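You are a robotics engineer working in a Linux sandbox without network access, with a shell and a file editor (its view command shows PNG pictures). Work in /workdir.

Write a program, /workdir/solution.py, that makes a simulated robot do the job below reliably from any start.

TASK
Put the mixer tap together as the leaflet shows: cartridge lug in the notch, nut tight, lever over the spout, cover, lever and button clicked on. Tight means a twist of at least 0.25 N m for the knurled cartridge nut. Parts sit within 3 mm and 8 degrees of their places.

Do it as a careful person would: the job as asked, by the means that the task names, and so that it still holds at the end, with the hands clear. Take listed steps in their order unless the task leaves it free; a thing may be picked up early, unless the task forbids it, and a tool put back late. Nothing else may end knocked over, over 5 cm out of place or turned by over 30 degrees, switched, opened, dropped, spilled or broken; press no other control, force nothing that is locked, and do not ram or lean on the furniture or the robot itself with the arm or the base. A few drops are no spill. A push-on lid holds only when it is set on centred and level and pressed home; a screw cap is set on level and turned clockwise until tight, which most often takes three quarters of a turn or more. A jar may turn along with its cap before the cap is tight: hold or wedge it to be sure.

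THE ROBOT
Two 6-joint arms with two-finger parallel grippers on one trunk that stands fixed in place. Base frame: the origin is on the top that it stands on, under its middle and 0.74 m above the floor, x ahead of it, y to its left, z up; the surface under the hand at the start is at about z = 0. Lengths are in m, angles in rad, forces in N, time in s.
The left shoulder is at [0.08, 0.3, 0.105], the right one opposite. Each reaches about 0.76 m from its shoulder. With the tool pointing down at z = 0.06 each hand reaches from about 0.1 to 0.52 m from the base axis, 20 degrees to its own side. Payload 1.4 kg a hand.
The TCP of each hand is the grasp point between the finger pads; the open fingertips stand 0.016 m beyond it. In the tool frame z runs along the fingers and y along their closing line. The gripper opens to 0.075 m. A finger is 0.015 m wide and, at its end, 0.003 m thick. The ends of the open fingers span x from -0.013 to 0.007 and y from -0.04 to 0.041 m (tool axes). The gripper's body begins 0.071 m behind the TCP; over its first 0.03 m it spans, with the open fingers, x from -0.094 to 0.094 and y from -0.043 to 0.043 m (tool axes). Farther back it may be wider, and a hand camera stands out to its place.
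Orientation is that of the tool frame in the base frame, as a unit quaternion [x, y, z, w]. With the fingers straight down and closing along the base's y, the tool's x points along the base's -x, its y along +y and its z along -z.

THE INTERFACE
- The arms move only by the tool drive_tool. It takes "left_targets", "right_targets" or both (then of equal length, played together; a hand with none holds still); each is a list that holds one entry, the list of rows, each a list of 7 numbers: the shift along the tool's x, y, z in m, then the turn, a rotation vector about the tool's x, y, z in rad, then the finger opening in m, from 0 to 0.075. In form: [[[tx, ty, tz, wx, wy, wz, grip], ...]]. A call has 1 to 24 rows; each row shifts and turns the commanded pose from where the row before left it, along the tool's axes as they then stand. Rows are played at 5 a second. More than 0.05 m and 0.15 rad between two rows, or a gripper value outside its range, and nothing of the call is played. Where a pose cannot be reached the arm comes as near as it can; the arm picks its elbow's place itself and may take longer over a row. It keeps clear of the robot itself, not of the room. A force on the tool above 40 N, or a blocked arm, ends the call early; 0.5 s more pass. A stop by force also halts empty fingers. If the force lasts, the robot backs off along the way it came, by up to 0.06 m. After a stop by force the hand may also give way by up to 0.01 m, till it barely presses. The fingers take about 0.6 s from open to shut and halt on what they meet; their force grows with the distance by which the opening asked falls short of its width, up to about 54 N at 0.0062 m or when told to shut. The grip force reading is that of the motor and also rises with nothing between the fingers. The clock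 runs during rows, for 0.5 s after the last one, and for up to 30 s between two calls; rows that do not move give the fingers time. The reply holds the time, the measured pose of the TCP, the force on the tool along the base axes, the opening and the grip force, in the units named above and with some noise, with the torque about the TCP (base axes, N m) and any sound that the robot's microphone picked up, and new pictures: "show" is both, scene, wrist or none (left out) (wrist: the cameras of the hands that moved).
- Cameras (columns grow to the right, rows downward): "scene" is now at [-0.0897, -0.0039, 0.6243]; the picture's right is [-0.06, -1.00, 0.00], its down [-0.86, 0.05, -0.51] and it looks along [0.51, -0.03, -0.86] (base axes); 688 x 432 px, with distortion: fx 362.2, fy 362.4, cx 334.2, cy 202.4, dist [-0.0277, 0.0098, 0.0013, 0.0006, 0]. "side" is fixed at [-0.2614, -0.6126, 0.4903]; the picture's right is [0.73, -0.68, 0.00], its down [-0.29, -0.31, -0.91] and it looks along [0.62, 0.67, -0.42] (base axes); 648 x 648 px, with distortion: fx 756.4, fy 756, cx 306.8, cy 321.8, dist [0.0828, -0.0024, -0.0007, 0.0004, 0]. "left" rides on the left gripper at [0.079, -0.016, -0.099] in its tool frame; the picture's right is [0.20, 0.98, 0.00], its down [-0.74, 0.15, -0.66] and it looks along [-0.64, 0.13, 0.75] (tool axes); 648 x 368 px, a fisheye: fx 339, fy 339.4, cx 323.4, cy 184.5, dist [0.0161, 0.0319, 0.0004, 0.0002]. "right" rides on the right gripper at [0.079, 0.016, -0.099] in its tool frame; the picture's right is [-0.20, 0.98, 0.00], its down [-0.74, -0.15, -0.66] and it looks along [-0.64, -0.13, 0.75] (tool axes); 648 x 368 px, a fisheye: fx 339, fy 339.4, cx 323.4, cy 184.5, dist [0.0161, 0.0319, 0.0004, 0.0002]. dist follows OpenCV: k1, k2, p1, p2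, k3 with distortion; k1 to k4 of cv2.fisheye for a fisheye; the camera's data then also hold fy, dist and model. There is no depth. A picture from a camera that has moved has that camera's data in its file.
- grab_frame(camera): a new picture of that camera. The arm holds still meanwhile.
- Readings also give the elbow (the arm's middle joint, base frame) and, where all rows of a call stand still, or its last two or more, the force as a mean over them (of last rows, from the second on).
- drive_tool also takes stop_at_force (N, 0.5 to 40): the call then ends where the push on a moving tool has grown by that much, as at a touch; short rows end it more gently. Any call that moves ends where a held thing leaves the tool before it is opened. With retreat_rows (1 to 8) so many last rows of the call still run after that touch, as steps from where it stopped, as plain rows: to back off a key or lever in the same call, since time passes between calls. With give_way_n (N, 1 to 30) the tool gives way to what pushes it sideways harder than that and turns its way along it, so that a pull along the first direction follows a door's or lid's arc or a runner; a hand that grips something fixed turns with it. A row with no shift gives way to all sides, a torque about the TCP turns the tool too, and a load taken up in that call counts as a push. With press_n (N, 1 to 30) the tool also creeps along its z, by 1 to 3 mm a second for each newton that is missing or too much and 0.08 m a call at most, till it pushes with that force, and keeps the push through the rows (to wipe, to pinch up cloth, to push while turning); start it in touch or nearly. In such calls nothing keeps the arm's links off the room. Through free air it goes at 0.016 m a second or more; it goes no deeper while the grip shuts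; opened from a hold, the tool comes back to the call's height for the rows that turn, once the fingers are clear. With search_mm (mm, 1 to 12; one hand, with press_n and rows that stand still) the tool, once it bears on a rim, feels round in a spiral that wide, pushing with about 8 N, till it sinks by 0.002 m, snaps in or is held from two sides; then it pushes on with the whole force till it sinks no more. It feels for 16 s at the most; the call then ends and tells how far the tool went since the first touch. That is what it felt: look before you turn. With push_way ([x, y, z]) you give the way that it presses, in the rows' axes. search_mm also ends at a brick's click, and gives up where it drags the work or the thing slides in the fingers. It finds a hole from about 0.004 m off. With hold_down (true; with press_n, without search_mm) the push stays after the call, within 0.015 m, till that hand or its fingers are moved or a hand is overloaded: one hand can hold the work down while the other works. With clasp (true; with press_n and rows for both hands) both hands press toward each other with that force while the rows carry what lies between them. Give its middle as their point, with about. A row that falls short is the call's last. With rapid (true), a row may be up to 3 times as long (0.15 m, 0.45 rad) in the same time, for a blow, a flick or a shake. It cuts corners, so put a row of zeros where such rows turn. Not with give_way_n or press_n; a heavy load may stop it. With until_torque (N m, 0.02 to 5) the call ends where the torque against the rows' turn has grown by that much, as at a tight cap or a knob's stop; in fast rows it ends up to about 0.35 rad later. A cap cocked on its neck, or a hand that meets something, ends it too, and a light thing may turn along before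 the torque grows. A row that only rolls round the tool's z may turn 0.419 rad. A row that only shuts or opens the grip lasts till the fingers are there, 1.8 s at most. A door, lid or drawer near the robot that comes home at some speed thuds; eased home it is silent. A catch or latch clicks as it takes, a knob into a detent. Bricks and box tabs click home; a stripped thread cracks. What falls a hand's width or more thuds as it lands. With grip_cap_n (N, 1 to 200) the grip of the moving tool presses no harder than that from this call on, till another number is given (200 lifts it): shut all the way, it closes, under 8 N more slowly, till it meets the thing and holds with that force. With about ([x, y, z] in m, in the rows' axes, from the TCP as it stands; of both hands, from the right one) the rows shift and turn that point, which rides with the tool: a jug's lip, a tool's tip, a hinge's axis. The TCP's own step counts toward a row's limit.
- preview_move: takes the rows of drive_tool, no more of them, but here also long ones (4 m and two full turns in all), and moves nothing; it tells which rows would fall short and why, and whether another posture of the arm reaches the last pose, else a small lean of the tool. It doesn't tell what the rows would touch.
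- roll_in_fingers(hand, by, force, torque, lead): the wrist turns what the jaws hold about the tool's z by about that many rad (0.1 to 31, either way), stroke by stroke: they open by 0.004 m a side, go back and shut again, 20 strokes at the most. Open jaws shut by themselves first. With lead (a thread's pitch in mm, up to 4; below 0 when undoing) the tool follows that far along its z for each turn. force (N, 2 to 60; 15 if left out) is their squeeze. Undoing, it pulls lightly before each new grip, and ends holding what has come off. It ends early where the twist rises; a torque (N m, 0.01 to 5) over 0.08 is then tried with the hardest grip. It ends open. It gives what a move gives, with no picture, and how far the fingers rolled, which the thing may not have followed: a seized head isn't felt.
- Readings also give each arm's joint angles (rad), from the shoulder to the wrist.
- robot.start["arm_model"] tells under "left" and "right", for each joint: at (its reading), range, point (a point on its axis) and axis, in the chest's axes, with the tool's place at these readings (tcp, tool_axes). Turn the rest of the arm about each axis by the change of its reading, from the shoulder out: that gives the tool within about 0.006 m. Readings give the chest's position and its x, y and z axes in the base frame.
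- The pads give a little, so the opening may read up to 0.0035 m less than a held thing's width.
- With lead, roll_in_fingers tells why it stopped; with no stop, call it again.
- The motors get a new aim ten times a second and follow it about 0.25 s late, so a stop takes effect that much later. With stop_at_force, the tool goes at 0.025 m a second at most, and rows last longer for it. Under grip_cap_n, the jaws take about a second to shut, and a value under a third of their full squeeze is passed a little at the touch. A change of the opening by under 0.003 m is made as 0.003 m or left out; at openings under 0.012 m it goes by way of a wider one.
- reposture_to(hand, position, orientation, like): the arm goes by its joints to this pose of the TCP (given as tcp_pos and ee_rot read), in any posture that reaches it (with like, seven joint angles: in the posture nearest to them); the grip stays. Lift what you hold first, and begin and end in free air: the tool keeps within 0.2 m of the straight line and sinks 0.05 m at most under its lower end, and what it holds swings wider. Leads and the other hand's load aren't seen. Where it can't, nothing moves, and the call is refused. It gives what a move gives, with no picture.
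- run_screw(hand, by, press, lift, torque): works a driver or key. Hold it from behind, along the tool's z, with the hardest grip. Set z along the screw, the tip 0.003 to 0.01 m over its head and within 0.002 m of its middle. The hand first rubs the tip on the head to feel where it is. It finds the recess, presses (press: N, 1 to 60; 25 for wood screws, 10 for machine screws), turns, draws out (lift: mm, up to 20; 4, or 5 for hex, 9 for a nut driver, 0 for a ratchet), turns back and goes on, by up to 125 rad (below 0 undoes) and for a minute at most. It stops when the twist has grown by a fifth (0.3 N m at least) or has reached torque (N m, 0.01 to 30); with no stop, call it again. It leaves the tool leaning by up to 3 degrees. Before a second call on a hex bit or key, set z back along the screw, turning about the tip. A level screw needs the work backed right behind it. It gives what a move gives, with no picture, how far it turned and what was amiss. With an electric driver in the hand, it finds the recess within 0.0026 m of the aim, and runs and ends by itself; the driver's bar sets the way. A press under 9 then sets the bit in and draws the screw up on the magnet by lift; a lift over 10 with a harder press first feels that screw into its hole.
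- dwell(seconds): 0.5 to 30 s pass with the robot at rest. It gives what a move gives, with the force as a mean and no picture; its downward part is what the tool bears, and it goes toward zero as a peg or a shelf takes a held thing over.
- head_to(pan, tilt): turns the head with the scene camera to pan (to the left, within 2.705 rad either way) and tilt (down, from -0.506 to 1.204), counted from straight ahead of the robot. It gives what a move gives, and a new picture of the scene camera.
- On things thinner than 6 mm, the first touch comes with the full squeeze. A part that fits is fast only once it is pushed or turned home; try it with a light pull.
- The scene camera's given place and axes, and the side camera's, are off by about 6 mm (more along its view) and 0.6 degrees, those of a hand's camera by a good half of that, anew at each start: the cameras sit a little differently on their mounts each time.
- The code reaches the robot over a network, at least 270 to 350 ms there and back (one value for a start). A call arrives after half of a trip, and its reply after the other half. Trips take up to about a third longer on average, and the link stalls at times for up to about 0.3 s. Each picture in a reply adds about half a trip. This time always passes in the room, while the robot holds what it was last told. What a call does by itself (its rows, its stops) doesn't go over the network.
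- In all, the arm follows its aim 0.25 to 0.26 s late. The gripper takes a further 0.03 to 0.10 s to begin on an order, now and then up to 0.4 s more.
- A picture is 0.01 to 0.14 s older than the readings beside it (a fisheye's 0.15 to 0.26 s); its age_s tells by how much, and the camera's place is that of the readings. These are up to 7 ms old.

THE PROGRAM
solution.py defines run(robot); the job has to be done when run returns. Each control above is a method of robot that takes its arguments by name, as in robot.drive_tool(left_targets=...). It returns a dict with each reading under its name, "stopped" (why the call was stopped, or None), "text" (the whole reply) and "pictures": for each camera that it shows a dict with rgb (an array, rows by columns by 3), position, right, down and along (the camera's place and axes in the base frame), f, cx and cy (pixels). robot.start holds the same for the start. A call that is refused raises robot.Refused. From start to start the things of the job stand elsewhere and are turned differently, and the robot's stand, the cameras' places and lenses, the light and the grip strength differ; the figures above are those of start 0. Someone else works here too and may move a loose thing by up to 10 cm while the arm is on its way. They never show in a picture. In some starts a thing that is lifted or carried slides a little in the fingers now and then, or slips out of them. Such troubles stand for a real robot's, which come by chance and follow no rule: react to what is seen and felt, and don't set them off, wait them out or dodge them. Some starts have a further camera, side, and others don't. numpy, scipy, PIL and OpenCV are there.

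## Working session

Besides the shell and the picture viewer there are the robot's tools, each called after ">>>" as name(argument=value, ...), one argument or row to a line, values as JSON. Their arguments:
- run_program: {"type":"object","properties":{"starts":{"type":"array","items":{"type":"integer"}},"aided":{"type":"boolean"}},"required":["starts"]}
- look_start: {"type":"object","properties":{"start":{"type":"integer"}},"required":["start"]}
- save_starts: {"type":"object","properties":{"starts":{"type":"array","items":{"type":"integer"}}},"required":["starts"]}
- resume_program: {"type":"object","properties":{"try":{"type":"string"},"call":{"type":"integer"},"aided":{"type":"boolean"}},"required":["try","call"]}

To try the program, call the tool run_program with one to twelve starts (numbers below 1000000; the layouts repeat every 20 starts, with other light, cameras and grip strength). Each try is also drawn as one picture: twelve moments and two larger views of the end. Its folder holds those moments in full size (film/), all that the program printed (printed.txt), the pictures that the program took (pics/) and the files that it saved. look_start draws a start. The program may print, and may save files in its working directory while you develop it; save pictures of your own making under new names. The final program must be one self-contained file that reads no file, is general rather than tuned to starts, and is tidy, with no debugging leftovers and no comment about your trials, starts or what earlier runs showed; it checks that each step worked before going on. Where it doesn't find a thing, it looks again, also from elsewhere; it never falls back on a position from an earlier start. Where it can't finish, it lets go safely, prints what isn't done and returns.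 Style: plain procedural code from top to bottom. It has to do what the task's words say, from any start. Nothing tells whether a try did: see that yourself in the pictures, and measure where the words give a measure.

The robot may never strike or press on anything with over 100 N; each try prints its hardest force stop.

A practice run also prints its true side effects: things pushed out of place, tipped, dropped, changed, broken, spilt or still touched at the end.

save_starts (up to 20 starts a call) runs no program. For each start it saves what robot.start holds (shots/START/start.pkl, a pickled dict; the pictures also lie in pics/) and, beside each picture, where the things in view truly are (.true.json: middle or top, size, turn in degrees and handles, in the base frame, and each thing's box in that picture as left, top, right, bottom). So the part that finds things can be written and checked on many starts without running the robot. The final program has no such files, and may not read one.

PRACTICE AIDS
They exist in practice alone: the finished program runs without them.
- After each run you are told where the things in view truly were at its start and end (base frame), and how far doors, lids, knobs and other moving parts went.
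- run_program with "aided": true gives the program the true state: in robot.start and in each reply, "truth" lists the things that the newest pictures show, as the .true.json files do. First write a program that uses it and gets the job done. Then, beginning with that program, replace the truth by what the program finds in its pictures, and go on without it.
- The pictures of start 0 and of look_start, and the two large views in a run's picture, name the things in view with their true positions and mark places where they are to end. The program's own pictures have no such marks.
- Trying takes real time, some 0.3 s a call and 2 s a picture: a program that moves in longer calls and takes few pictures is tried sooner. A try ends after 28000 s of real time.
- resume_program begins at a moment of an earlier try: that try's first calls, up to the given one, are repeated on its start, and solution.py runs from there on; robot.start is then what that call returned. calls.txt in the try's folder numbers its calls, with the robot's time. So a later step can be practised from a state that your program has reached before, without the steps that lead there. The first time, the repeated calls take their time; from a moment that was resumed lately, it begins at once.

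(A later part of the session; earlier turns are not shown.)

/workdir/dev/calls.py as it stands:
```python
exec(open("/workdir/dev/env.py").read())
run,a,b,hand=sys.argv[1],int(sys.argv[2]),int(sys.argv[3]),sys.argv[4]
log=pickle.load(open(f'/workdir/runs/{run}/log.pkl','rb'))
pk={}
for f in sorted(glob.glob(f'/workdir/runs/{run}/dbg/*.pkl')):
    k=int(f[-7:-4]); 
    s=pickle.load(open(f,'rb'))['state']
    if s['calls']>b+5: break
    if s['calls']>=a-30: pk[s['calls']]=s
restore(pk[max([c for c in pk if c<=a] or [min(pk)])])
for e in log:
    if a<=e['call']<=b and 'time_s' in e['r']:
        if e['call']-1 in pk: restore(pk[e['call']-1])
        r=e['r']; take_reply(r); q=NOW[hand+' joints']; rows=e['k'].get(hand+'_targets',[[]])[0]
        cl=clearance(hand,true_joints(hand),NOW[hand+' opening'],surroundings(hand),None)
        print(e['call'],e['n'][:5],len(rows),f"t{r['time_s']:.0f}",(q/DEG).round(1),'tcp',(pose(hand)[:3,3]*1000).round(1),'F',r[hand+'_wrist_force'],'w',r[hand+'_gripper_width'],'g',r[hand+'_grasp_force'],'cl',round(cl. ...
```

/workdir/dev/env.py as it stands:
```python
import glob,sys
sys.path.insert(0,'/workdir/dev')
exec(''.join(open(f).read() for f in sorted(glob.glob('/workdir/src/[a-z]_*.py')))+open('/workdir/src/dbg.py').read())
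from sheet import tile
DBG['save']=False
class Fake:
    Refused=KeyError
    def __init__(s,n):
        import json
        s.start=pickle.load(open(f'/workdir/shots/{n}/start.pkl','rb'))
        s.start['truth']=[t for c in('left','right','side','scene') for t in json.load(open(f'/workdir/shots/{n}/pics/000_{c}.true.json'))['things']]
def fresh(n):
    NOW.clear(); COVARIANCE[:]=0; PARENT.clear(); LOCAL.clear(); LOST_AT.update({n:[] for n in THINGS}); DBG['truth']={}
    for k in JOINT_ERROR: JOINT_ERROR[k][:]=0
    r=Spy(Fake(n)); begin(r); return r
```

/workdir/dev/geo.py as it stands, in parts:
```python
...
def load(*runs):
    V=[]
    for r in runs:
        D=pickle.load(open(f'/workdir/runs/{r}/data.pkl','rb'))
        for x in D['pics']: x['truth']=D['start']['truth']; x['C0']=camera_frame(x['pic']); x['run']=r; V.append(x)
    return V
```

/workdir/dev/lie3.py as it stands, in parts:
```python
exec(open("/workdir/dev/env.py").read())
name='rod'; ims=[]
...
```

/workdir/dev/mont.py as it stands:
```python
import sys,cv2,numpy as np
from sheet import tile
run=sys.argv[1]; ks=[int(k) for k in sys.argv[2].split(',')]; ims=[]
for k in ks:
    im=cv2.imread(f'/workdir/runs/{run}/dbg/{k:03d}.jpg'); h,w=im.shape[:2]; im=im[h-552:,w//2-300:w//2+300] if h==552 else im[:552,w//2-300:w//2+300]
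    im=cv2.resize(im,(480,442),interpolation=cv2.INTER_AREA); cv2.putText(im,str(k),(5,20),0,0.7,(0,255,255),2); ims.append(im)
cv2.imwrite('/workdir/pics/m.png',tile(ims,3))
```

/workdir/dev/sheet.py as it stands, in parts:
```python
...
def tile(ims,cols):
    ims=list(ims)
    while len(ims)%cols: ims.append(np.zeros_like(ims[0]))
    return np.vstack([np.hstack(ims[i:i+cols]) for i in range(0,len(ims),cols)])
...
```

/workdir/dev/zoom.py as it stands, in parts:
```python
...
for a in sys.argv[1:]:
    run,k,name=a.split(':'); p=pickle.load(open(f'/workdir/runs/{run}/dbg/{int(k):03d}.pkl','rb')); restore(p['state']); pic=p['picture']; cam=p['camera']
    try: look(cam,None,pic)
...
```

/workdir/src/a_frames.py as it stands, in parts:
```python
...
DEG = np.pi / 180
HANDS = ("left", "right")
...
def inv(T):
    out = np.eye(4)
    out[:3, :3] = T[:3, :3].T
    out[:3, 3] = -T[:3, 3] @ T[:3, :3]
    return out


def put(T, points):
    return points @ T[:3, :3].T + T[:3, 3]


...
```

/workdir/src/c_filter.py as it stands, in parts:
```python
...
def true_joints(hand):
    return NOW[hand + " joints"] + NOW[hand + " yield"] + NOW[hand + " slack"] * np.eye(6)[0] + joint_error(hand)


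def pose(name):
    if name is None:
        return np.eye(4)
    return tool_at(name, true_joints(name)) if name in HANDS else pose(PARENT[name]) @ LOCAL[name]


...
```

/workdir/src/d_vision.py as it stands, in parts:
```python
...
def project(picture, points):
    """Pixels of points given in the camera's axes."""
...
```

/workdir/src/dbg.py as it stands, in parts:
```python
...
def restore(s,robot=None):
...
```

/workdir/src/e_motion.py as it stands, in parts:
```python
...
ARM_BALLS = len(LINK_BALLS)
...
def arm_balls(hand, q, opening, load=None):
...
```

>>> run_program(
  starts=[3,16,44,46,47,51,52,53,55,57,58,59],
  aided=true,
)

```text
start 3: the program ran to its end; ended at 899 s after 557 calls; force stops 0; side effects: none; picture: runs/026_start3/film.png
truly, at the start (base frame, m): tap body middle [0.27, -0.02, 0.056], turned 105.0 degrees; seal plate middle [0.185, 0.185, 0.011], turned -90.0 degrees; tap cartridge middle [0.26, 0.253, 0.034], turned -180.0 degrees; waste rod middle [0.36, -0.305, 0.053], turned -90.0 degrees; knurled cartridge nut middle [0.35, 0.19, 0.017], turned -90.0 degrees; dome cover middle [0.345, -0.22, 0.024], turned -90.0 degrees; tap lever middle [0.217, -0.225, 0.021], turned -90.0 degrees; lever button middle [0.21, -0.305, 0.011], turned -90.0 degrees; green lever tray middle [0.27, -0.26, 0.02], turned -90.0 degrees; green cartridge tray middle [0.27, 0.22, 0.006], turned -90.0 degrees; mixer tap leaflet middle [0.517, -0.02, 0.133], turned -90.0 degrees
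truly, at the end (base frame, m): tap body middle [0.27, -0.02, 0.056], turned 105.0 degrees; seal plate middle [0.247, -0.026, 0.09], turned -168.0 degrees; tap cartridge middle [0.245, -0.026, 0.125], turned 103.0 degrees; waste rod middle [0.204, -0.038, 0.083], turned -7.0 degrees; knurled cartridge nut middle [0.247, -0.026, 0.116], turned -14.0 degrees; dome cover middle [0.247, -0.026, 0.119], turned 36.0 degrees; tap lever middle [0.278, -0.017, 0.154], turned 105.0 degrees; lever button middle [0.247, -0.025, 0.169], turned -93.0 degrees; green lever tray middle [0.27, -0.26, 0.02], turned -90.0 degrees; green cartridge tray middle [0.27, 0.22, 0.006], turned -90.0 degrees
c308 nut turns 2.98 twist 0.59
c372 LOSE lever [0.251, -0.221, 0.005] yaw -173 tilt 0 pic 51
c372 found lever [0.251, -0.226, 0.005] yaw -179 tilt 0  e[ 1.4 -1.5  0. ] y1 t0/0
c372 TROUBLE fit_part lever the lever is not where it was
c395 TROUBLE fit_part lever no grip on the lever leads to the tap
c557 == end: sim 899s real 1353s cpu 61s pics 81

start 16: the program ran to its end; ended at 738 s after 400 calls; force stops 0; side effects: none; picture: runs/026_start16/film.png
truly, at the start (base frame, m): tap body middle [0.26, -0.147, 0.056], turned -80.0 degrees; seal plate middle [0.185, 0.085, 0.011], turned -90.0 degrees; tap cartridge middle [0.26, 0.153, 0.034], turned -180.0 degrees; waste rod middle [0.36, -0.405, 0.053], turned -90.0 degrees; knurled cartridge nut middle [0.35, 0.09, 0.017], turned -90.0 degrees; dome cover middle [0.345, -0.32, 0.024], turned -90.0 degrees; tap lever middle [0.217, -0.325, 0.021], turned -90.0 degrees; lever button middle [0.21, -0.405, 0.011], turned -90.0 degrees; green lever tray middle [0.27, -0.36, 0.02], turned -90.0 degrees;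 mixer tap leaflet middle [0.517, -0.12, 0.133], turned -90.0 degrees; green cartridge tray middle [0.27, 0.12, 0.006], turned -90.0 degrees
truly, at the end (base frame, m): tap body middle [0.26, -0.147, 0.056], turned -80.0 degrees; seal plate middle [0.283, -0.143, 0.09], turned -88.0 degrees; tap cartridge middle [0.285, -0.143, 0.125], turned -80.0 degrees; waste rod middle [0.327, -0.134, 0.083], turned -3.0 degrees; knurled cartridge nut middle [0.283, -0.143, 0.116], turned -145.0 degrees; dome cover middle [0.283, -0.143, 0.119], turned 15.0 degrees; tap lever middle [0.251, -0.149, 0.154], turned -80.0 degrees; lever button middle [0.283, -0.144, 0.169], turned -77.0 degrees; green lever tray middle [0.27, -0.36, 0.02], turned -90.0 degrees; mixer tap leaflet middle [0.517, -0.12, 0.133], turned -90.0 degrees
c205 nut turns 2.98 twist 0.56
c400 == end: sim 738s real 1028s cpu 44s pics 73

start 44: the program ran to its end; ended at 964 s after 597 calls; force stops 0; side effects: none; picture: runs/026_start44/film.png
truly, at the start (base frame, m): tap body middle [0.381, -0.04, 0.056], turned -99.0 degrees; seal plate middle [0.282, 0.188, 0.011], turned -89.0 degrees; tap cartridge middle [0.356, 0.258, 0.034], turned -179.0 degrees; waste rod middle [0.46, -0.305, 0.053], turned -90.0 degrees; knurled cartridge nut middle [0.447, 0.195, 0.017], turned -89.0 degrees; dome cover middle [0.445, -0.22, 0.024], turned -90.0 degrees; tap lever middle [0.317, -0.225, 0.021], turned -90.0 degrees; lever button middle [0.31, -0.305, 0.011], turned -90.0 degrees; green lever tray middle [0.37, -0.26, 0.02], turned -90.0 degrees; green cartridge tray middle [0.367, 0.224, 0.006], turned -89.0 degrees; mixer tap leaflet middle [0.617, -0.02, 0.133], turned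 -90.0 degrees
truly, at the end (base frame, m): tap body middle [0.381, -0.04, 0.056], turned -99.0 degrees; seal plate middle [0.405, -0.044, 0.09], turned -175.0 degrees; tap cartridge middle [0.406, -0.045, 0.125], turned -99.0 degrees; waste rod middle [0.45, -0.051, 0.083], turned -46.0 degrees; knurled cartridge nut middle [0.405, -0.044, 0.116], turned -45.0 degrees; dome cover middle [0.405, -0.044, 0.119], turned 17.0 degrees; tap lever middle [0.373, -0.04, 0.154], turned -97.0 degrees; lever button middle [0.405, -0.044, 0.169], turned -96.0 degrees; green lever tray middle [0.37, -0.26, 0.02], turned -90.0 degrees; green cartridge tray middle [0.367, 0.224, 0.006], turned -89.0 degrees
c111 ! drive_tool stopped in row 6 (left hand): the held thing left the tool; the commanded pose is now the measured one
c112 LOSE nut [0.45, 0.195, 0.048] yaw 112 tilt 0 pic 25
c112 TROUBLE fit_part nut the nut slipped out of the fingers
c116 found nut [0.449, 0.195, 0.005] yaw 178 tilt 0  e[ 1.4  0.1 -0. ] t0/0
c372 nut turns 2.98 twist 0.6
c597 == end: sim 964s real 1506s cpu 47s pics 81

start 46: the program ran to its end; ended at 780 s after 438 calls; force stops 0; side effects: none; picture: runs/026_start46/film.png
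truly, at the start (base frame, m): tap body middle [0.249, 0.032, 0.056], turned 156.0 degrees; seal plate middle [0.185, 0.235, 0.011], turned -90.0 degrees; tap cartridge middle [0.26, 0.303, 0.034], turned -180.0 degrees; waste rod middle [0.36, -0.255, 0.053], turned -90.0 degrees; knurled cartridge nut middle [0.35, 0.24, 0.017], turned -90.0 degrees; dome cover middle [0.345, -0.17, 0.024], turned -90.0 degrees; tap lever middle [0.217, -0.175, 0.021], turned -90.0 degrees; lever button middle [0.21, -0.255, 0.011], turned -90.0 degrees; green cartridge tray middle [0.27, 0.27, 0.006], turned -90.0 degrees; green lever tray middle [0.27, -0.21, 0.02], turned -90.0 degrees; mixer tap leaflet middle [0.52, 0.018, 0.133], turned -90.0 degrees
truly, at the end (base frame, m): tap body middle [0.249, 0.032, 0.056], turned 156.0 degrees; tap cartridge middle [0.238, 0.009, 0.125], turned 153.0 degrees; waste rod middle [0.221, -0.03, 0.083], turned 17.0 degrees; knurled cartridge nut middle [0.239, 0.01, 0.116], turned -69.0 degrees; dome cover middle [0.239, 0.01, 0.119], turned 64.0 degrees; tap lever middle [0.252, 0.041, 0.154], turned 156.0 degrees; lever button middle [0.239, 0.011, 0.169], turned -100.0 degrees; green cartridge tray middle [0.27, 0.27, 0.006], turned -90.0 degrees; green lever tray middle [0.27, -0.21, 0.02], turned -90.0 degrees
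c214 nut turns 2.97 twist 0.55
c286 BADFIT lever  e[-0.2 -1.2  4.3] y-0 t1/3 pic 54
c300 TROUBLE fit_part lever the lever does not line up
c438 == end: sim 780s real 1146s cpu 49s pics 76

start 47: the program ran to its end; ended at 1092 s after 687 calls; force stops 0; side effects: none; picture: runs/026_start47/film.png
truly, at the start (base frame, m): tap body middle [0.408, -0.129, 0.056], turned -180.0 degrees; seal plate middle [0.285, 0.085, 0.011], turned -90.0 degrees; tap cartridge middle [0.36, 0.153, 0.034], turned -180.0 degrees; waste rod middle [0.46, -0.405, 0.053], turned -90.0 degrees; knurled cartridge nut middle [0.45, 0.09, 0.017], turned -90.0 degrees; dome cover middle [0.445, -0.32, 0.024], turned -90.0 degrees; tap lever middle [0.317, -0.325, 0.021], turned -90.0 degrees; lever button middle [0.31, -0.405, 0.011], turned -90.0 degrees; green lever tray middle [0.37, -0.36, 0.02], turned -90.0 degrees; green cartridge tray middle [0.37, 0.12, 0.006], turned -90.0 degrees; mixer tap leaflet middle [0.62, -0.128, 0.133], turned -89.0 degrees
truly, at the end (base frame, m): tap body middle [0.408, -0.129, 0.056], turned -180.0 degrees; seal plate middle [0.409, -0.154, 0.09], turned -103.0 degrees; tap cartridge middle [0.409, -0.154, 0.125], turned 180.0 degrees; waste rod middle [0.408, -0.198, 0.083], turned 37.0 degrees; knurled cartridge nut middle [0.409, -0.153, 0.116], turned -73.0 degrees; dome cover middle [0.409, -0.153, 0.119], turned -39.0 degrees; tap lever middle [0.409, -0.12, 0.154], turned -180.0 degrees; lever button middle [0.409, -0.153, 0.169], turned -111.0 degrees; green lever tray middle [0.37, -0.36, 0.02], turned -90.0 degrees
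c64 BADFIT cartridge  e[1.9 2.9 5.9] y-1 t1/1 pic 19
c99 LOSE nut [0.452, 0.09, 0.005] yaw 124 tilt 0 pic 24
c99 TROUBLE fit_part nut the nut is not where it was
c104 found nut [0.452, 0.09, 0.005] yaw 161 tilt 0  e[ 1.7 -0.1 -0.1] t0/0
c110 LOSE nut [0.452, 0.09, 0.005] yaw 161 tilt 0 pic 28
c110 TROUBLE fit_part nut the nut is not where it was
c118 found nut [0.451, 0.09, 0.005] yaw 117 tilt 0  e[ 1.4 -0.3 -0.1] t0/0
c123 TROUBLE fit_part nut there is no room to grip the nut
c134 BADFIT nut  e[ 3.8  1.2 -0.1] t0/0 pic 35
c410 nut turns 2.99 twist 0.54
c423 TROUBLE fit_part cover the fingers do not get round the cover
c524 TROUBLE fit_part lever no grip on the lever leads to the tap
c643 BADFIT rod  e[-0.2 -3.1  1.5] t1/1 pic 88
c687 == end: sim 1092s real 1676s cpu 67s pics 93

start 51: the program ran to its end; ended at 946 s after 491 calls; force stops 0; side effects: none; picture: runs/026_start51/film.png
truly, at the start (base frame, m): tap body middle [0.266, -0.013, 0.056], turned -50.0 degrees; seal plate middle [0.185, 0.185, 0.011], turned -90.0 degrees; tap cartridge middle [0.26, 0.253, 0.034], turned -180.0 degrees; waste rod middle [0.36, -0.305, 0.053], turned -90.0 degrees; knurled cartridge nut middle [0.35, 0.19, 0.017], turned -90.0 degrees; dome cover middle [0.345, -0.22, 0.024], turned -90.0 degrees; tap lever middle [0.217, -0.225, 0.021], turned -90.0 degrees; lever button middle [0.21, -0.305, 0.011], turned -90.0 degrees; green lever tray middle [0.27, -0.26, 0.02], turned -90.0 degrees; green cartridge tray middle [0.27, 0.22, 0.006], turned -90.0 degrees; mixer tap leaflet middle [0.517, -0.02, 0.133], turned -90.0 degrees
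truly, at the end (base frame, m): tap body middle [0.266, -0.013, 0.056], turned -50.0 degrees; seal plate middle [0.284, 0.004, 0.09], turned -142.0 degrees; tap cartridge middle [0.285, 0.004, 0.125], turned -53.0 degrees; waste rod middle [0.318, 0.031, 0.083], turned 6.0 degrees; knurled cartridge nut middle [0.284, 0.003, 0.116], turned 12.0 degrees; dome cover middle [0.284, 0.003, 0.119], turned 46.0 degrees; tap lever middle [0.259, -0.018, 0.154], turned -49.0 degrees; lever button middle [0.284, 0.003, 0.169], turned -95.0 degrees; green lever tray middle [0.27, -0.26, 0.02], turned -90.0 degrees; green cartridge tray middle [0.27, 0.22, 0.006], turned -90.0 degrees
c75 TROUBLE fit_part cartridge no grip on the cartridge leads to the tap
c92 ! drive_tool stopped in row 5 (left hand): the held thing left the tool; the commanded pose is now the measured one
c93 LOSE cartridge [0.219, 0.217, 0.048] yaw -150 tilt 0 pic 28
c93 TROUBLE fit_part cartridge the cartridge slipped out of the fingers
c98 found cartridge [0.222, 0.216, 0.005] yaw -154 tilt 0  e[ 0.5 -1.6 -0. ] y-3 t0/0
c278 nut turns 2.98 twist 0.55
c491 == end: sim 946s real 1324s cpu 85s pics 95

start 52: the program ran to its end; ended at 854 s after 511 calls; force stops 0; side effects: none; picture: runs/026_start52/film.png
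truly, at the start (base frame, m): tap body middle [0.287, -0.015, 0.056], turned 166.0 degrees; seal plate middle [0.185, 0.185, 0.011], turned -90.0 degrees; tap cartridge middle [0.26, 0.253, 0.034], turned -180.0 degrees; waste rod middle [0.36, -0.305, 0.053], turned -90.0 degrees; knurled cartridge nut middle [0.35, 0.19, 0.017], turned -90.0 degrees; dome cover middle [0.345, -0.22, 0.024], turned -90.0 degrees; tap lever middle [0.217, -0.225, 0.021], turned -90.0 degrees; lever button middle [0.21, -0.305, 0.011], turned -90.0 degrees; green lever tray middle [0.27, -0.26, 0.02], turned -90.0 degrees; green cartridge tray middle [0.27, 0.22, 0.006], turned -90.0 degrees; mixer tap leaflet middle [0.517, -0.02, 0.133], turned -90.0 degrees
truly, at the end (base frame, m): tap body middle [0.287, -0.015, 0.056], turned 166.0 degrees; seal plate middle [0.282, -0.039, 0.09], turned -162.0 degrees; tap cartridge middle [0.281, -0.04, 0.125], turned 167.0 degrees; waste rod middle [0.271, -0.082, 0.083], turned 28.0 degrees; knurled cartridge nut middle [0.281, -0.039, 0.116], turned -50.0 degrees; dome cover middle [0.281, -0.039, 0.119], turned 53.0 degrees; tap lever middle [0.289, -0.007, 0.154], turned 166.0 degrees; lever button middle [0.281, -0.038, 0.169], turned -117.0 degrees; green lever tray middle [0.27, -0.26, 0.02], turned -90.0 degrees; green cartridge tray middle [0.27, 0.22, 0.006], turned -90.0 degrees
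c32 BADFIT seal  e[0.3 0.4 2.3] t1/5 pic 11
c284 nut turns 2.98 twist 0.63
c287 LOSE cover [0.344, -0.22, 0.005] yaw 98 tilt 0 pic 43
c287 found cover [0.31, -0.248, 0.005] yaw 76 tilt 0  e[-1.1  0.8 -0. ] t0/0
c287 TROUBLE fit_part cover the cover is not where it was
c367 TROUBLE fit_part lever no grip on the lever leads to the tap
c380 BADFIT lever  e[ 1.9 -5.1 13.8] y1 t0/2 pic 61
c382 BADFIT lever  e[-0.  -0.2  3.2] y2 t0/2 pic 62
c386 BADFIT lever  e[-0.4 -0.9  3.4] y1 t0/2 pic 63
c511 == end: sim 854s real 1279s cpu 60s pics 81

start 53: the program ran to its end; ended at 1053 s after 696 calls; force stops 0; side effects: none; picture: runs/026_start53/film.png
truly, at the start (base frame, m): tap body middle [0.368, 0.007, 0.056], turned -90.0 degrees; seal plate middle [0.285, 0.185, 0.011], turned -90.0 degrees; tap cartridge middle [0.36, 0.253, 0.034], turned -180.0 degrees; waste rod middle [0.46, -0.305, 0.053], turned -90.0 degrees; knurled cartridge nut middle [0.45, 0.19, 0.017], turned -90.0 degrees; dome cover middle [0.445, -0.22, 0.024], turned -90.0 degrees; tap lever middle [0.317, -0.225, 0.021], turned -90.0 degrees; lever button middle [0.31, -0.305, 0.011], turned -90.0 degrees; green lever tray middle [0.37, -0.26, 0.02], turned -90.0 degrees; green cartridge tray middle [0.37, 0.22, 0.006], turned -90.0 degrees; mixer tap leaflet middle [0.617, -0.02, 0.133], turned -90.0 degrees
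truly, at the end (base frame, m): tap body middle [0.368, 0.007, 0.056], turned -90.0 degrees; seal plate middle [0.392, 0.007, 0.09], turned -165.0 degrees; tap cartridge middle [0.394, 0.007, 0.125], turned -91.0 degrees; waste rod middle [0.437, 0.006, 0.083], turned -25.0 degrees; knurled cartridge nut middle [0.392, 0.007, 0.116], turned -31.0 degrees; dome cover middle [0.392, 0.007, 0.119], turned 35.0 degrees; tap lever middle [0.36, 0.007, 0.154], turned -90.0 degrees; lever button middle [0.392, 0.007, 0.169], turned -70.0 degrees; green lever tray middle [0.37, -0.26, 0.02], turned -90.0 degrees; green cartridge tray middle [0.37, 0.22, 0.006], turned -90.0 degrees
c372 nut turns 2.99 twist 0.73
c583 TROUBLE fit_part rod the rod does not line up
c607 TROUBLE fit_part rod the rod does not line up
c646 CAUGHT rod [0. 0.] rel [-45.3  -0.7  69.9] 
c696 == end: sim 1053s real 1655s cpu 56s pics 86

start 55: the program ran to its end; ended at 969 s after 595 calls; force stops 0; side effects: none; picture: runs/026_start55/film.png
truly, at the start (base frame, m): tap body middle [0.3, -0.039, 0.056], turned -79.0 degrees; seal plate middle [0.185, 0.185, 0.011], turned -90.0 degrees; tap cartridge middle [0.26, 0.253, 0.034], turned -180.0 degrees; waste rod middle [0.36, -0.305, 0.053], turned -90.0 degrees; knurled cartridge nut middle [0.35, 0.19, 0.017], turned -90.0 degrees; dome cover middle [0.345, -0.22, 0.024], turned -90.0 degrees; tap lever middle [0.217, -0.225, 0.021], turned -90.0 degrees; lever button middle [0.21, -0.305, 0.011], turned -90.0 degrees; green lever tray middle [0.27, -0.26, 0.02], turned -90.0 degrees; green cartridge tray middle [0.27, 0.22, 0.006], turned -90.0 degrees; mixer tap leaflet middle [0.517, -0.02, 0.133], turned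 -90.0 degrees
truly, at the end (base frame, m): tap body middle [0.3, -0.039, 0.056], turned -79.0 degrees; seal plate middle [0.323, -0.035, 0.09], turned -158.0 degrees; tap cartridge middle [0.325, -0.034, 0.125], turned -78.0 degrees; waste rod middle [0.366, -0.025, 0.083], turned -19.0 degrees; knurled cartridge nut middle [0.324, -0.034, 0.116], turned -11.0 degrees; dome cover middle [0.324, -0.034, 0.119], turned 3.0 degrees; tap lever middle [0.292, -0.041, 0.154], turned -79.0 degrees; lever button middle [0.323, -0.035, 0.169], turned -119.0 degrees; green lever tray middle [0.27, -0.26, 0.02], turned -90.0 degrees; green cartridge tray middle [0.27, 0.22, 0.006], turned -90.0 degrees
c385 nut turns 2.98 twist 0.55
c595 == end: sim 969s real 1563s cpu 47s pics 75

start 57: the program ran to its end; ended at 796 s after 445 calls; force stops 0; side effects: none; picture: runs/026_start57/film.png
truly, at the start (base frame, m): tap body middle [0.314, -0.034, 0.056], turned -97.0 degrees; seal plate middle [0.235, 0.135, 0.011], turned -90.0 degrees; tap cartridge middle [0.31, 0.203, 0.034], turned -180.0 degrees; waste rod middle [0.41, -0.355, 0.053], turned -90.0 degrees; knurled cartridge nut middle [0.4, 0.14, 0.017], turned -90.0 degrees; dome cover middle [0.395, -0.27, 0.024], turned -90.0 degrees; tap lever middle [0.267, -0.275, 0.021], turned -90.0 degrees; lever button middle [0.26, -0.355, 0.011], turned -90.0 degrees; green lever tray middle [0.32, -0.31, 0.02], turned -90.0 degrees; green cartridge tray middle [0.32, 0.17, 0.006], turned -90.0 degrees; mixer tap leaflet middle [0.567, -0.07, 0.133], turned -90.0 degrees
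truly, at the end (base frame, m): tap body middle [0.312, -0.101, 0.056], turned -98.0 degrees; seal plate middle [0.336, -0.104, 0.09], turned -114.0 degrees; tap cartridge middle [0.337, -0.104, 0.125], turned -95.0 degrees; waste rod middle [0.379, -0.11, 0.083], turned -35.0 degrees; knurled cartridge nut middle [0.336, -0.104, 0.116], turned -39.0 degrees; dome cover middle [0.336, -0.104, 0.119], turned 41.0 degrees; tap lever middle [0.303, -0.1, 0.154], turned -98.0 degrees; lever button middle [0.336, -0.104, 0.169], turned -89.0 degrees; green lever tray middle [0.32, -0.31, 0.02], turned -90.0 degrees; green cartridge tray middle [0.32, 0.17, 0.006], turned -90.0 degrees
c7 LOSE tap [0.344, -0.034, -0.0] yaw 173 tilt 0 pic 2
c7 found tap [0.344, -0.103, -0.0] yaw 174 tilt 0  e[ 8.5  1.6 -0. ] y2 t0/0
c238 nut turns 2.97 twist 0.53
c299 LOSE lever [0.3, -0.274, 0.005] yaw 166 tilt 0 pic 53
c299 TROUBLE fit_part lever the lever is not where it was
c305 found lever [0.3, -0.275, 0.005] yaw -180 tilt 0  e[ 0.6  0.4 -0.1] y0 t0/0
c317 SLID lever [0. 0. 0. 0. 0. 0.] 0.50 pic 59
c321 SLID lever [0. 0. 0. 0. 0. 0.] 0.51 pic 60
c445 == end: sim 796s real 1131s cpu 51s pics 79

start 58: the program ran to its end; ended at 912 s after 576 calls; force stops 0; side effects: none; picture: runs/026_start58/film.png
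truly, at the start (base frame, m): tap body middle [0.242, -0.019, 0.056], turned -60.0 degrees; seal plate middle [0.185, 0.185, 0.011], turned -90.0 degrees; tap cartridge middle [0.26, 0.253, 0.034], turned -180.0 degrees; waste rod middle [0.36, -0.305, 0.053], turned -90.0 degrees; knurled cartridge nut middle [0.35, 0.19, 0.017], turned -90.0 degrees; dome cover middle [0.345, -0.22, 0.024], turned -90.0 degrees; tap lever middle [0.217, -0.225, 0.021], turned -90.0 degrees; lever button middle [0.21, -0.305, 0.011], turned -90.0 degrees; green lever tray middle [0.27, -0.26, 0.02], turned -90.0 degrees; green cartridge tray middle [0.27, 0.22, 0.006], turned -90.0 degrees; mixer tap leaflet middle [0.517, -0.02, 0.133], turned -90.0 degrees
truly, at the end (base frame, m): tap body middle [0.241, -0.019, 0.056], turned -60.0 degrees; seal plate middle [0.263, -0.006, 0.09], turned 148.0 degrees; tap cartridge middle [0.263, -0.006, 0.125], turned -61.0 degrees; waste rod middle [0.301, 0.015, 0.083], turned -4.0 degrees; knurled cartridge nut middle [0.263, -0.007, 0.116], turned 4.0 degrees; dome cover middle [0.263, -0.007, 0.119], turned 60.0 degrees; tap lever middle [0.234, -0.023, 0.154], turned -60.0 degrees; lever button middle [0.262, -0.007, 0.169], turned 59.0 degrees; green lever tray middle [0.27, -0.26, 0.02], turned -90.0 degrees; green cartridge tray middle [0.27, 0.22, 0.006], turned -90.0 degrees
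c88 TROUBLE fit_part cartridge the cartridge does not line up
c360 nut turns 2.98 twist 0.51
c576 == end: sim 912s real 1414s cpu 52s pics 77

start 59: the program ran to its end; ended at 891 s after 542 calls; force stops 0; side effects: none; picture: runs/026_start59/film.png
truly, at the start (base frame, m): tap body middle [0.356, -0.025, 0.056], turned 16.0 degrees; seal plate middle [0.285, 0.185, 0.011], turned -90.0 degrees; tap cartridge middle [0.36, 0.253, 0.034], turned -180.0 degrees; waste rod middle [0.46, -0.305, 0.053], turned -90.0 degrees; knurled cartridge nut middle [0.45, 0.19, 0.017], turned -90.0 degrees; dome cover middle [0.445, -0.22, 0.024], turned -90.0 degrees; tap lever middle [0.317, -0.225, 0.021], turned -90.0 degrees; lever button middle [0.31, -0.305, 0.011], turned -90.0 degrees; green lever tray middle [0.37, -0.26, 0.02], turned -90.0 degrees; green cartridge tray middle [0.37, 0.22, 0.006], turned -90.0 degrees; mixer tap leaflet middle [0.622, -0.032, 0.133], turned -90.0 degrees
truly, at the end (base frame, m): tap body middle [0.356, -0.025, 0.056], turned 16.0 degrees; seal plate middle [0.349, -0.002, 0.09], turned -148.0 degrees; tap cartridge middle [0.349, 0.0, 0.125], turned 17.0 degrees; waste rod middle [0.335, 0.041, 0.083], turned 64.0 degrees; knurled cartridge nut middle [0.349, -0.002, 0.116], turned -31.0 degrees; dome cover middle [0.349, -0.002, 0.119], turned -66.0 degrees; tap lever middle [0.359, -0.032, 0.154], turned 17.0 degrees; lever button middle [0.349, -0.001, 0.169], turned -64.0 degrees; green lever tray middle [0.37, -0.26, 0.02], turned -90.0 degrees; green cartridge tray middle [0.37, 0.22, 0.006], turned -90.0 degrees
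c328 nut turns 2.98 twist 0.59
c542 == end: sim 891s real 1408s cpu 54s pics 75
```

```bash
cd /workdir; head -90 runs/026_start47/log.txt | cut -c1-190 | grep -v "creep_down\|lower\|push_home\|bear"
```

```text
c0 == calibrate(): sim 0s real 0s cpu 0s pics 0
c0 calibrate
c1   found left tray [0.376, 0.115, -0.0] yaw -180 tilt 0  e[ 5.8 -5.4 -0. ] t0/0
c1   found right tray [0.376, -0.36, 0.0] yaw 180 tilt 0  e[ 6.4 -0.   0. ] t0/0
c1   found tap [0.416, -0.153, -0.0] yaw 90 tilt 0  e[ 7.6  0.4 -0. ] y0 t0/0
c1   pic 0 scene 2.9s: 
c5   found seal [0.288, 0.085, 0.005] yaw 37 tilt 0  e[ 2.8  0.  -0. ] t0/0
c5   found cartridge [0.363, 0.154, 0.005] yaw -3 tilt 0  e[ 2.9 -0.3  0. ] y-93 t0/0
c5   found nut [0.453, 0.089, 0.005] yaw 124 tilt 0  e[ 3.1 -0.9 -0. ] t0/0
c5   pic 1 left 4.7s: left tr 0.82/63|right t 0.77/8|tap 0.74/36
c8   pic 2 left 2.6s: left tr 0.80/15|right t 0.82/30|tap 0.74/253
c10   pic 3 left 2.7s: left tr 0.83/80|seal 0.82/50|cartrid 0.71/123|nut 0.76/56 e[ 0.8 -0.8 -0.1] t0/0
c13   found lever [0.35, -0.326, 0.005] yaw 179 tilt 0  e[ 0.2 -0.9  0. ] y-1 t0/0
c13   found button [0.31, -0.405, 0.005] yaw 51 tilt 0  e[-0.5 -0.2 -0. ] t0/0
c13   found rod [0.459, -0.406, 0.005] yaw 132 tilt 0  e[-0.8 -1.1  0. ] t0/0
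c13   pic 4 right 3.0s: right t 0.83/57
c16   pic 5 right 0.7s: right t 0.83/41|tap 0.70/257|lever 0.70/88
c18   found cover [0.445, -0.32, 0.005] yaw -150 tilt 0  e[-0.1 -0.4  0. ] t0/0
c18   pic 6 right 0.7s: right t 0.84/81|tap 0.53/40|lever 0.72/129|button 0.68/64|rod 0.72/64
c18 == fit_part('seal',): sim 69s real 116s cpu 21s pics 7
c18 fit_part seal
c19   pic 7 scene 0.1s: left tr 0.83/96|right t 0.85/70|tap 0.80/305|seal 0.79/50 e[ 1.8  0.7 -0.2] t0/0|cartrid 0.79/125|nut 0.83/76|cover 0.79/119|lever 0.76/140
c19   fetch seal
c19     grip seal right lean 15 yaw 37
c21     pic 8 right 0.1s: left tr 0.79/63|tap 0.68/58|seal 0.81/50 e[ 1.6  0.8 -0.3] t0/0|cartrid 0.71/124
c23     pic 9 right 0.1s: left tr 0.73/60|tap 0.62/39|seal 0.79/50 e[ 1.4  0.9 -0.3] t0/0|cartrid 0.64/120
c29     pic 10 right 0.2s: left tr 0.78/61|tap 0.66/59|cartrid 0.66/61|nut 0.72/11|seal 0.80/42 e[ 0.8  1.  -0.3] t1/1
c31   pic 11 right 0.2s: left tr 0.84/37|right t 0.77/27|tap 0.72/191 e[ 1.  -0.6  0.1] y0 t0/0|cartrid 0.78/22|nut 0.79/76|cover 0.75/136|seal 0.81/42 e[-0.2 -0.6  0.7] t1/1
c31   line_up seal 0.116
c34     pic 12 right 0.2s: left tr 0.83/37|right t 0.77/28|tap 0.71/189 e[ 1.  -0.5  0.1] y0 t0/0|cartrid 0.77/13|nut 0.80/76|cover 0.75/136|seal 0.82/41 e[-0.7 -0.8 -0.2] t0/0
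c36   -> rel [  0.3   0.3 115.9] tilt 0.2 yaw -70.3 F [1.5, 0.7, 0.7] w 0.0336
c45   -> rel [ -0.5   0.1 108.4] tilt 0.2 yaw -70.3 F [0.5, -0.5, 0.9] w 0.0336
c47   confirm seal right 0.084
c48     pic 13 right 0.2s: left tr 0.82/44|right t 0.83/27|tap 0.74/199|seal 0.80/31 e[ 0.3 -0.7 -0.9] t0/0|cartrid 0.80/61|nut 0.79/76|cover 0.72/127|rod 0.76/14
c48   -> rel [-0.2 -0.5 83. ] tilt 0.4 yaw -0.0 F [0.6, 0.6, -0.8] w 0.075
c48 == fit_part('cartridge',): sim 115s real 174s cpu 23s pics 14
c48 fit_part cartridge
c49   pic 14 scene 0.1s: left tr 0.83/96|right t 0.84/49|tap 0.80/305|seal 0.67/20|cartrid 0.76/125 e[1.8 1.1 0.1] y-91 t0/0|nut 0.82/76|cover 0.78/140|lever 0.76/140
c49   fetch cartridge
c49     find_lug
c52       pic 15 left 0.1s: left tr 0.84/52|cartrid 0.72/115 e[2.1 1.  0. ] y-91 t0/0|nut 0.74/76
c52       pic 16 left 0.1s: left tr 0.84/52|cartrid 0.75/124 e[ 2.3  1.3 -0.2] y-3 t0/0|nut 0.74/76
c52     -> [0.362, 0.156, 0.005] yaw 87 tilt 0
c52     grip cartridge right lean 30 yaw 27
c56     pic 17 right 0.1s: left tr 0.77/50|cartrid 0.77/97 e[2.1 1.3 0. ] y-2 t0/0|nut 0.82/76
c58     pic 18 right 0.1s: left tr 0.82/42|cartrid 0.71/117 e[1.8 1.  0.4] y-2 t0/0|nut 0.80/69
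c64     BADFIT cartridge  e[1.9 2.9 5.9] y-1 t1/1 pic 19
c64     pic 19 right 0.2s: left tr 0.71/44|nut 0.80/76|cartrid 0.73/95 e[1.9 2.9 5.9] y-1 t1/1
c66   pic 20 right 0.2s: left tr 0.84/41|right t 0.79/12|tap 0.72/106 e[ 1.  -0.8  0.1] y0 t0/0|seal 0.75/19|nut 0.82/76|cover 0.72/33|cartrid 0.73/95 e[-0.2 -0.8  0.7] y-0 t0/1
c66   line_up cartridge 0.116
c72     pic 21 right 0.2s: left tr 0.84/39|right t 0.79/13|tap 0.72/136 e[ 1.  -0.8  0.1] y0 t0/0|nut 0.80/76|cover 0.74/51|cartrid 0.74/95 e[ 0.3 -0.3  0.3] y-1 t0/0
c75   -> rel [  0.4   0.  116.3] tilt 0.1 yaw 0.1 F [-0.4, -0.1, -1.4] w 0.023
c86   -> rel [ -0.2  -0.1 102. ] tilt 0.1 yaw -0.1 F [0.9, 0.3, -0.6] w 0.023
c89   -> rel [ 0.3 -0.3 97.3] tilt 0.3 yaw -0.5 F [-0.3, 0.5, -4.1] w 0.023
c93   -> rel [ 0.5 -1.2 95.9] tilt 0.4 yaw -0.3 F [-1.2, 0.4, -2.5] w 0.023
c95   confirm cartridge right 0.096
c96     pic 22 right 0.2s: left tr 0.84/37|right t 0.80/13|tap 0.76/69|cartrid 0.69/80 e[-0.  -0.1  0.3] y0 t0/0|nut 0.82/76|cover 0.77/19
c96   -> rel [ 0.3 -0.3 96.2] tilt 0.4 yaw -0.0 F [-0.2, 0.7, 0.1] w 0.075
c96 == fit_part('nut',): sim 195s real 274s cpu 26s pics 23
c96 fit_part nut
c97   pic 23 scene 0.1s: left tr 0.83/96|right t 0.85/73|tap 0.78/281|cartrid 0.74/86|nut 0.81/76 e[ 1.9  0.  -0.1] t0/0|cover 0.77/103|lever 0.76/140|button 0.75/65|rod 0.81/64
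c97   fetch nut
c97     grip nut right lean 30 yaw 24
c99     LOSE nut [0.452, 0.09, 0.005] yaw 124 tilt 0 pic 24
c99     pic 24 right 0.7s: 
c99   TROUBLE fit_part nut the nut is not where it was
c99 back_off left
c99 back_off right
c99 == fit_part('nut',): sim 200s real 280s cpu 27s pics 25
c99 fit_part nut
c100   pic 25 scene 0.2s: left tr 0.82/84|right t 0.62/75|tap 0.80/48|cover 0.63/140|lever 0.54/140|button 0.74/65|rod 0.81/64
c104   found nut [0.452, 0.09, 0.005] yaw 161 tilt 0  e[ 1.7 -0.1 -0.1] t0/0
c104   pic 26 left 0.8s: left tr 0.79/44|tap 0.77/186|cartrid 0.61/12
c104   fetch nut
c104     grip nut right lean 30 yaw 21
c108     pic 27 right 0.1s: left tr 0.79/38|nut 0.77/71 e[ 2.4  0.5 -0.1] t0/0
c110     LOSE nut [0.452, 0.09, 0.005] yaw 161 tilt 0 pic 28
```

```bash
cd /workdir; sed -n 90,125p runs/026_start47/log.txt | cut -c1-170; python3 dev/calls.py 026_start47 97 134 right | cut -c1-170; cd dev; python3 mont.py 026_start47 24,27,28,32,33,34
```

```text
c110     LOSE nut [0.452, 0.09, 0.005] yaw 161 tilt 0 pic 28
c110     pic 28 right 0.9s: 
c110   TROUBLE fit_part nut the nut is not where it was
c110 back_off left
c110 back_off right
c113 == fit_part('nut',): sim 234s real 307s cpu 30s pics 29
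c113 fit_part nut
c114   pic 29 scene 0.2s: left tr 0.82/82|right t 0.59/78|tap 0.80/39|cover 0.63/140|lever 0.54/140|button 0.74/65|rod 0.81/64
c118   found nut [0.451, 0.09, 0.005] yaw 117 tilt 0  e[ 1.4 -0.3 -0.1] t0/0
c118   pic 30 left 1.0s: left tr 0.82/71|tap 0.72/12
c118   fetch nut
c118     grip nut right lean 30 yaw 17
c123     pic 31 right 0.1s: left tr 0.81/36|nut 0.77/64 e[2.2 0.7 0.1] t0/0
c123   TROUBLE fit_part nut there is no room to grip the nut
c123 back_off left
c123 back_off right
c123 == fit_part('nut',): sim 265s real 330s cpu 33s pics 32
c123 fit_part nut
c124   pic 32 scene 0.2s: left tr 0.83/88|right t 0.58/78|tap 0.81/40|nut 0.80/44 e[2.2 0.8 0.1] t0/0|cover 0.60/140|lever 0.46/140|button 0.75/65|rod 0.81/64
c124   fetch nut
c124     grip nut right lean 30 yaw 27
c126     pic 33 right 0.1s: left tr 0.72/32|nut 0.79/66 e[2.4 0.6 0. ] t0/0
c128     pic 34 right 0.1s: left tr 0.76/36|nut 0.78/76 e[ 2.5  0.7 -0.1] t0/0
c134     BADFIT nut  e[ 3.8  1.2 -0.1] t0/0 pic 35
c134     pic 35 right 0.2s: left tr 0.81/30|nut 0.84/65 e[ 3.8  1.2 -0.1] t0/0
c136   pic 36 right 0.2s: left tr 0.85/49|tap 0.72/39 e[ 1.3 -0.9  0.1] y0 t0/0|cartrid 0.70/69|nut 0.82/66 e[-0.3 -1.5  0.9] t1/1
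c136   line_up nut 0.158
c142     pic 37 right 0.2s: left tr 0.84/51|tap 0.73/96 e[ 1.3 -0.9  0.1] y0 t0/0|cartrid 0.67/60|nut 0.82/66 e[-0.1 -1.   0.2] t0/0
c145   -> rel [ -0.2   0.2 157.6] tilt 0.2 yaw 40.0 F [-1.1, 0.1, -1.2] w 0.0498
c145   line_up nut 0.12
c149     pic 38 right 0.2s: left tr 0.85/54|tap 0.73/147 e[ 1.4 -0.9  0.1] y0 t0/0|cartrid 0.72/20|cover 0.69/16|nut 0.82/58 e[ 0.6 -0.6 -0. ] t0/0
c152   -> rel [  0.3  -0.1 119.6] tilt 0.1 yaw 40.2 F [1.3, 0.7, -0.5] w 0.0498
c152   lower nut
c152     creep_down nut
c164   -> rel [ -0.1  -0.7 107.8] tilt 0.1 yaw 40.4 F [0.6, -0.6, -0.6] w 0.0498
c166   confirm nut right 0.108
98 drive 12 t200 [ 44.2  60.9  25.2  71.4  -7.3 -20.3] tcp [448.8  91.7  78.7] F [1.8, 0.6, 1.3] w 0.075 g 0.0 cl 36 9 
101 drive 24 t208 [-20.9  -7.   64.6  82.1   2.3  -2.1] tcp [ 314.7 -401.9  353.6] F [2.3, 1.5, 2.3] w 0.075 g 0.0 cl 100 2 
102 drive 1 t209 [-21.   -6.9  64.5  82.2   2.3  -2. ] tcp [ 314.6 -402.4  353.5] F [-0.4, 1.0, -1.2] w 0.075 g 0.1 cl 100 2 
103 drive 0 t212 [-21.   -6.9  64.4  82.3   2.3  -2.1] tcp [ 314.6 -402.3  353.8] F [-0.3, -0.1, -1.0] w 0.075 g 0.1 cl 100 2 
105 drive 0 t218 [-21.   -6.9  64.4  82.3   2.3  -2.1] tcp [ 314.6 -402.3  354. ] F [-0.1, 0.7, -0.8] w 0.075 g 0.1 cl 100 2 
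106 drive 24 t224 [ 44.3  61.3  23.3  71.6  -9.2 -23.9] tcp [453.5  93.6  85.3] F [0.5, -0.2, 2.0] w 0.075 g 0.1 cl 65 5 
107 drive 1 t225 [ 44.2  61.1  25.6  71.2  -9.2 -23.8] tcp [450.6  90.5  75.1] F [-0.9, -1.5, -1.5] w 0.075 g 0.0 cl 60 0 
109 drive 8 t228 [ 44.2  54.5  45.6  58.3  -9.1 -23.9] tcp [446.1  85.6  42.9] F [-5.3, -5.5, -1.6] w 0.075 g 0.0 cl 7 9 
111 drive 2 t230 [ 44.2  54.1  45.8  57.6  -9.1 -23.9] tcp [447.8  86.4  45.5] F [0.2, 0.6, 0.2] w 0.075 g 0.1 cl 8 9 
112 drive 2 t232 [ 44.2  54.1  45.8  57.6  -9.1 -23.9] tcp [447.8  86.4  45.5] F [0.0, 1.3, -0.2] w 0.075 g 0.1 cl 8 9 
113 drive 6 t234 [ 44.   63.9  19.6  76.5  -9.1 -23.8] tcp [445.5  85.   74.1] F [2.1, 1.7, -0.4] w 0.075 g 0.1 cl 31 9 
115 drive 24 t240 [-21.   -7.1  66.   81.7   2.6  -2.5] tcp [ 315.4 -401.5  347.4] F [-0.6, 1.0, -1.0] w 0.075 g 0.0 cl 100 2 
116 drive 0 t246 [-21.1  -7.   65.7  81.7   2.6  -2.5] tcp [ 315.6 -401.9  348.7] F [-0.2, 0.9, -1.7] w 0.075 g 0.0 cl 100 2 
117 drive 0 t248 [-21.1  -7.   65.6  81.7   2.6  -2.5] tcp [ 315.6 -401.9  349.1] F [-0.9, 0.4, -2.6] w 0.075 g 0.0 cl 100 2 
119 drive 0 t256 [-21.1  -7.   65.5  81.7   2.6  -2.5] tcp [ 315.8 -402.   349.7] F [-0.5, 0.8, -2.2] w 0.075 g 0.1 cl 101 2 
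120 drive 0 t258 [-21.1  -7.   65.5  81.7   2.6  -2.5] tcp [ 315.7 -402.   349.9] F [-0.9, 0.9, -1.5] w 0.075 g 0.1 cl 101 2 
121 drive 24 t264 [ 44.9  61.7  21.5  73.9 -11.1 -27.6] tcp [449.   92.7  89.3] F [-0.5, -0.2, 0.4] w 0.075 g 0.1 cl 64 5 
122 drive 1 t265 [ 44.7  62.3  20.2  74.5 -11.1 -27.5] tcp [449.3  92.9  89.4] F [-0.1, 0.5, -0.2] w 0.075 g 0.0 cl 65 5 
125 drive 5 t268 [ 43.7  58.2  30.3  68.1  -5.4 -17.6] tcp [447.8  90.7  77.5] F [-3.6, -3.4, -1.6] w 0.075 g 0.1 cl 35 9 
127 drive 9 t272 [ 43.9  54.1  46.8  55.7  -5.6 -17.6] tcp [447.8  89.4  40.3] F [-2.8, -2.7, -0.9] w 0.075 g 0.1 cl 8 9 
129 drive 2 t273 [ 43.5  55.   47.3  54.8  -5.8 -17.6] tcp [451.2  88.7  33. ] F [-0.6, -0.7, -0.1] w 0.075 g 0.0 cl 6 9 
130 drive 2 t275 [ 43.9  55.1  47.1  55.   -5.9 -17.6] tcp [450.   89.8  32.9] F [-2.9, -2.8, -0.6] w 0.075 g 0.1 cl 7 9 
131 drive 2 t276 [ 43.6  55.   47.3  55.   -5.9 -17.6] tcp [449.9  88.7  32.6] F [-2.3, -1.0, -1.2] w 0.075 g 0.1 cl 7 9 
132 drive 2 t278 [ 43.5  55.1  47.   55.1  -5.7 -17.7] tcp [450.3  89.   32.6] F [-3.3, -3.0, -0.4] w 0.0498 g 21.6 cl -4 9 {'grip_cap_n': 25.0}
133 drive 6 t280 [ 43.4  59.5  28.5  68.7  -5.6 -17.6] tcp [452.4  90.3  77.4] F [2.0, 2.5, -0.8] w 0.0498 g 21.6 cl 33 9 
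```

View /workdir/pics/m.png

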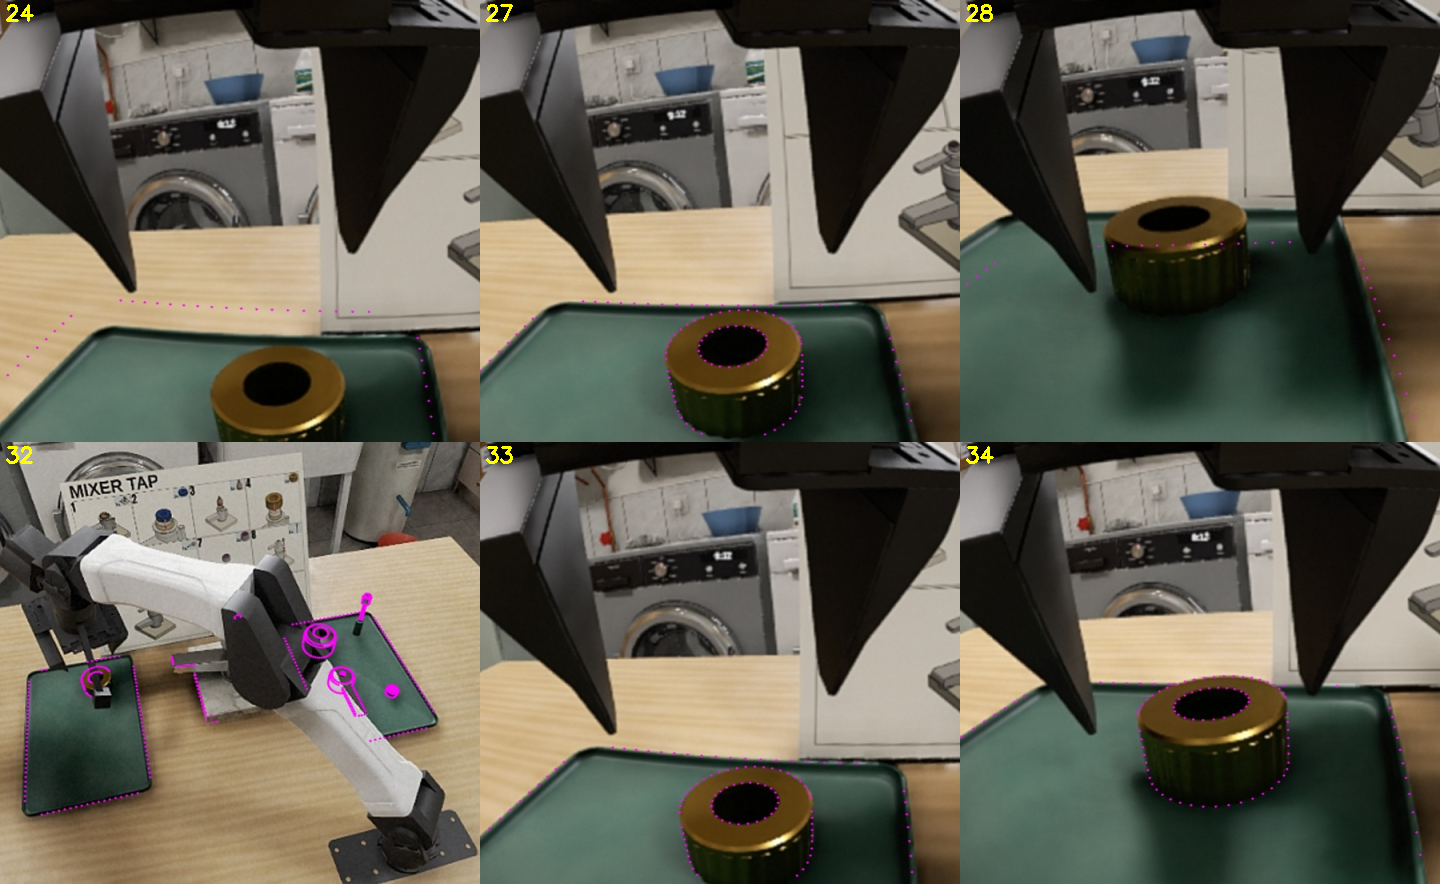

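```bash
cd /workdir; cat > dev/balls1.py <<'EOF'
exec(open("/workdir/dev/env.py").read())
ims=[]
for a in sys.argv[1:]:
    run,k=a.split(':'); d=pickle.load(open(f'/workdir/runs/{run}/dbg/{int(k):03d}.pkl','rb')); restore(d['state']); p=d['picture']; cam=d['camera']+' camera'
    im=p['rgb'][:,:,::-1].copy()
    for h in HANDS:
        B=arm_balls(h,true_joints(h),0)[:ARM_BALLS]; P=put(inv(pose(cam)),B[:,:3])
        for u,x,b in zip(project(p,P),P,B):
            if x[2]>0.1: cv2.circle(im,u.astype(int).tolist(),int(p['f']*b[3]/x[2]),(0,255,255),1,cv2.LINE_AA)
    ims.append(im); print(pose(cam)[:3,3],[(true_joints(h)/DEG).round() for h in HANDS])
cv2.imwrite('/workdir/pics/m.png',tile(ims,2))
EOF
python3 dev/balls1.py 026_start47:32 026_start47:23
```

```text
[-0.09 -0.02  0.64] [array([20., -6., 63., 77.,  0., -0.]), array([ 45.,  63.,  19.,  70., -13., -25.])]
[-0.09 -0.02  0.64] [array([20., -7., 64., 77., -0., -0.]), array([20., 12., 80., 58.,  5.,  6.])]
```

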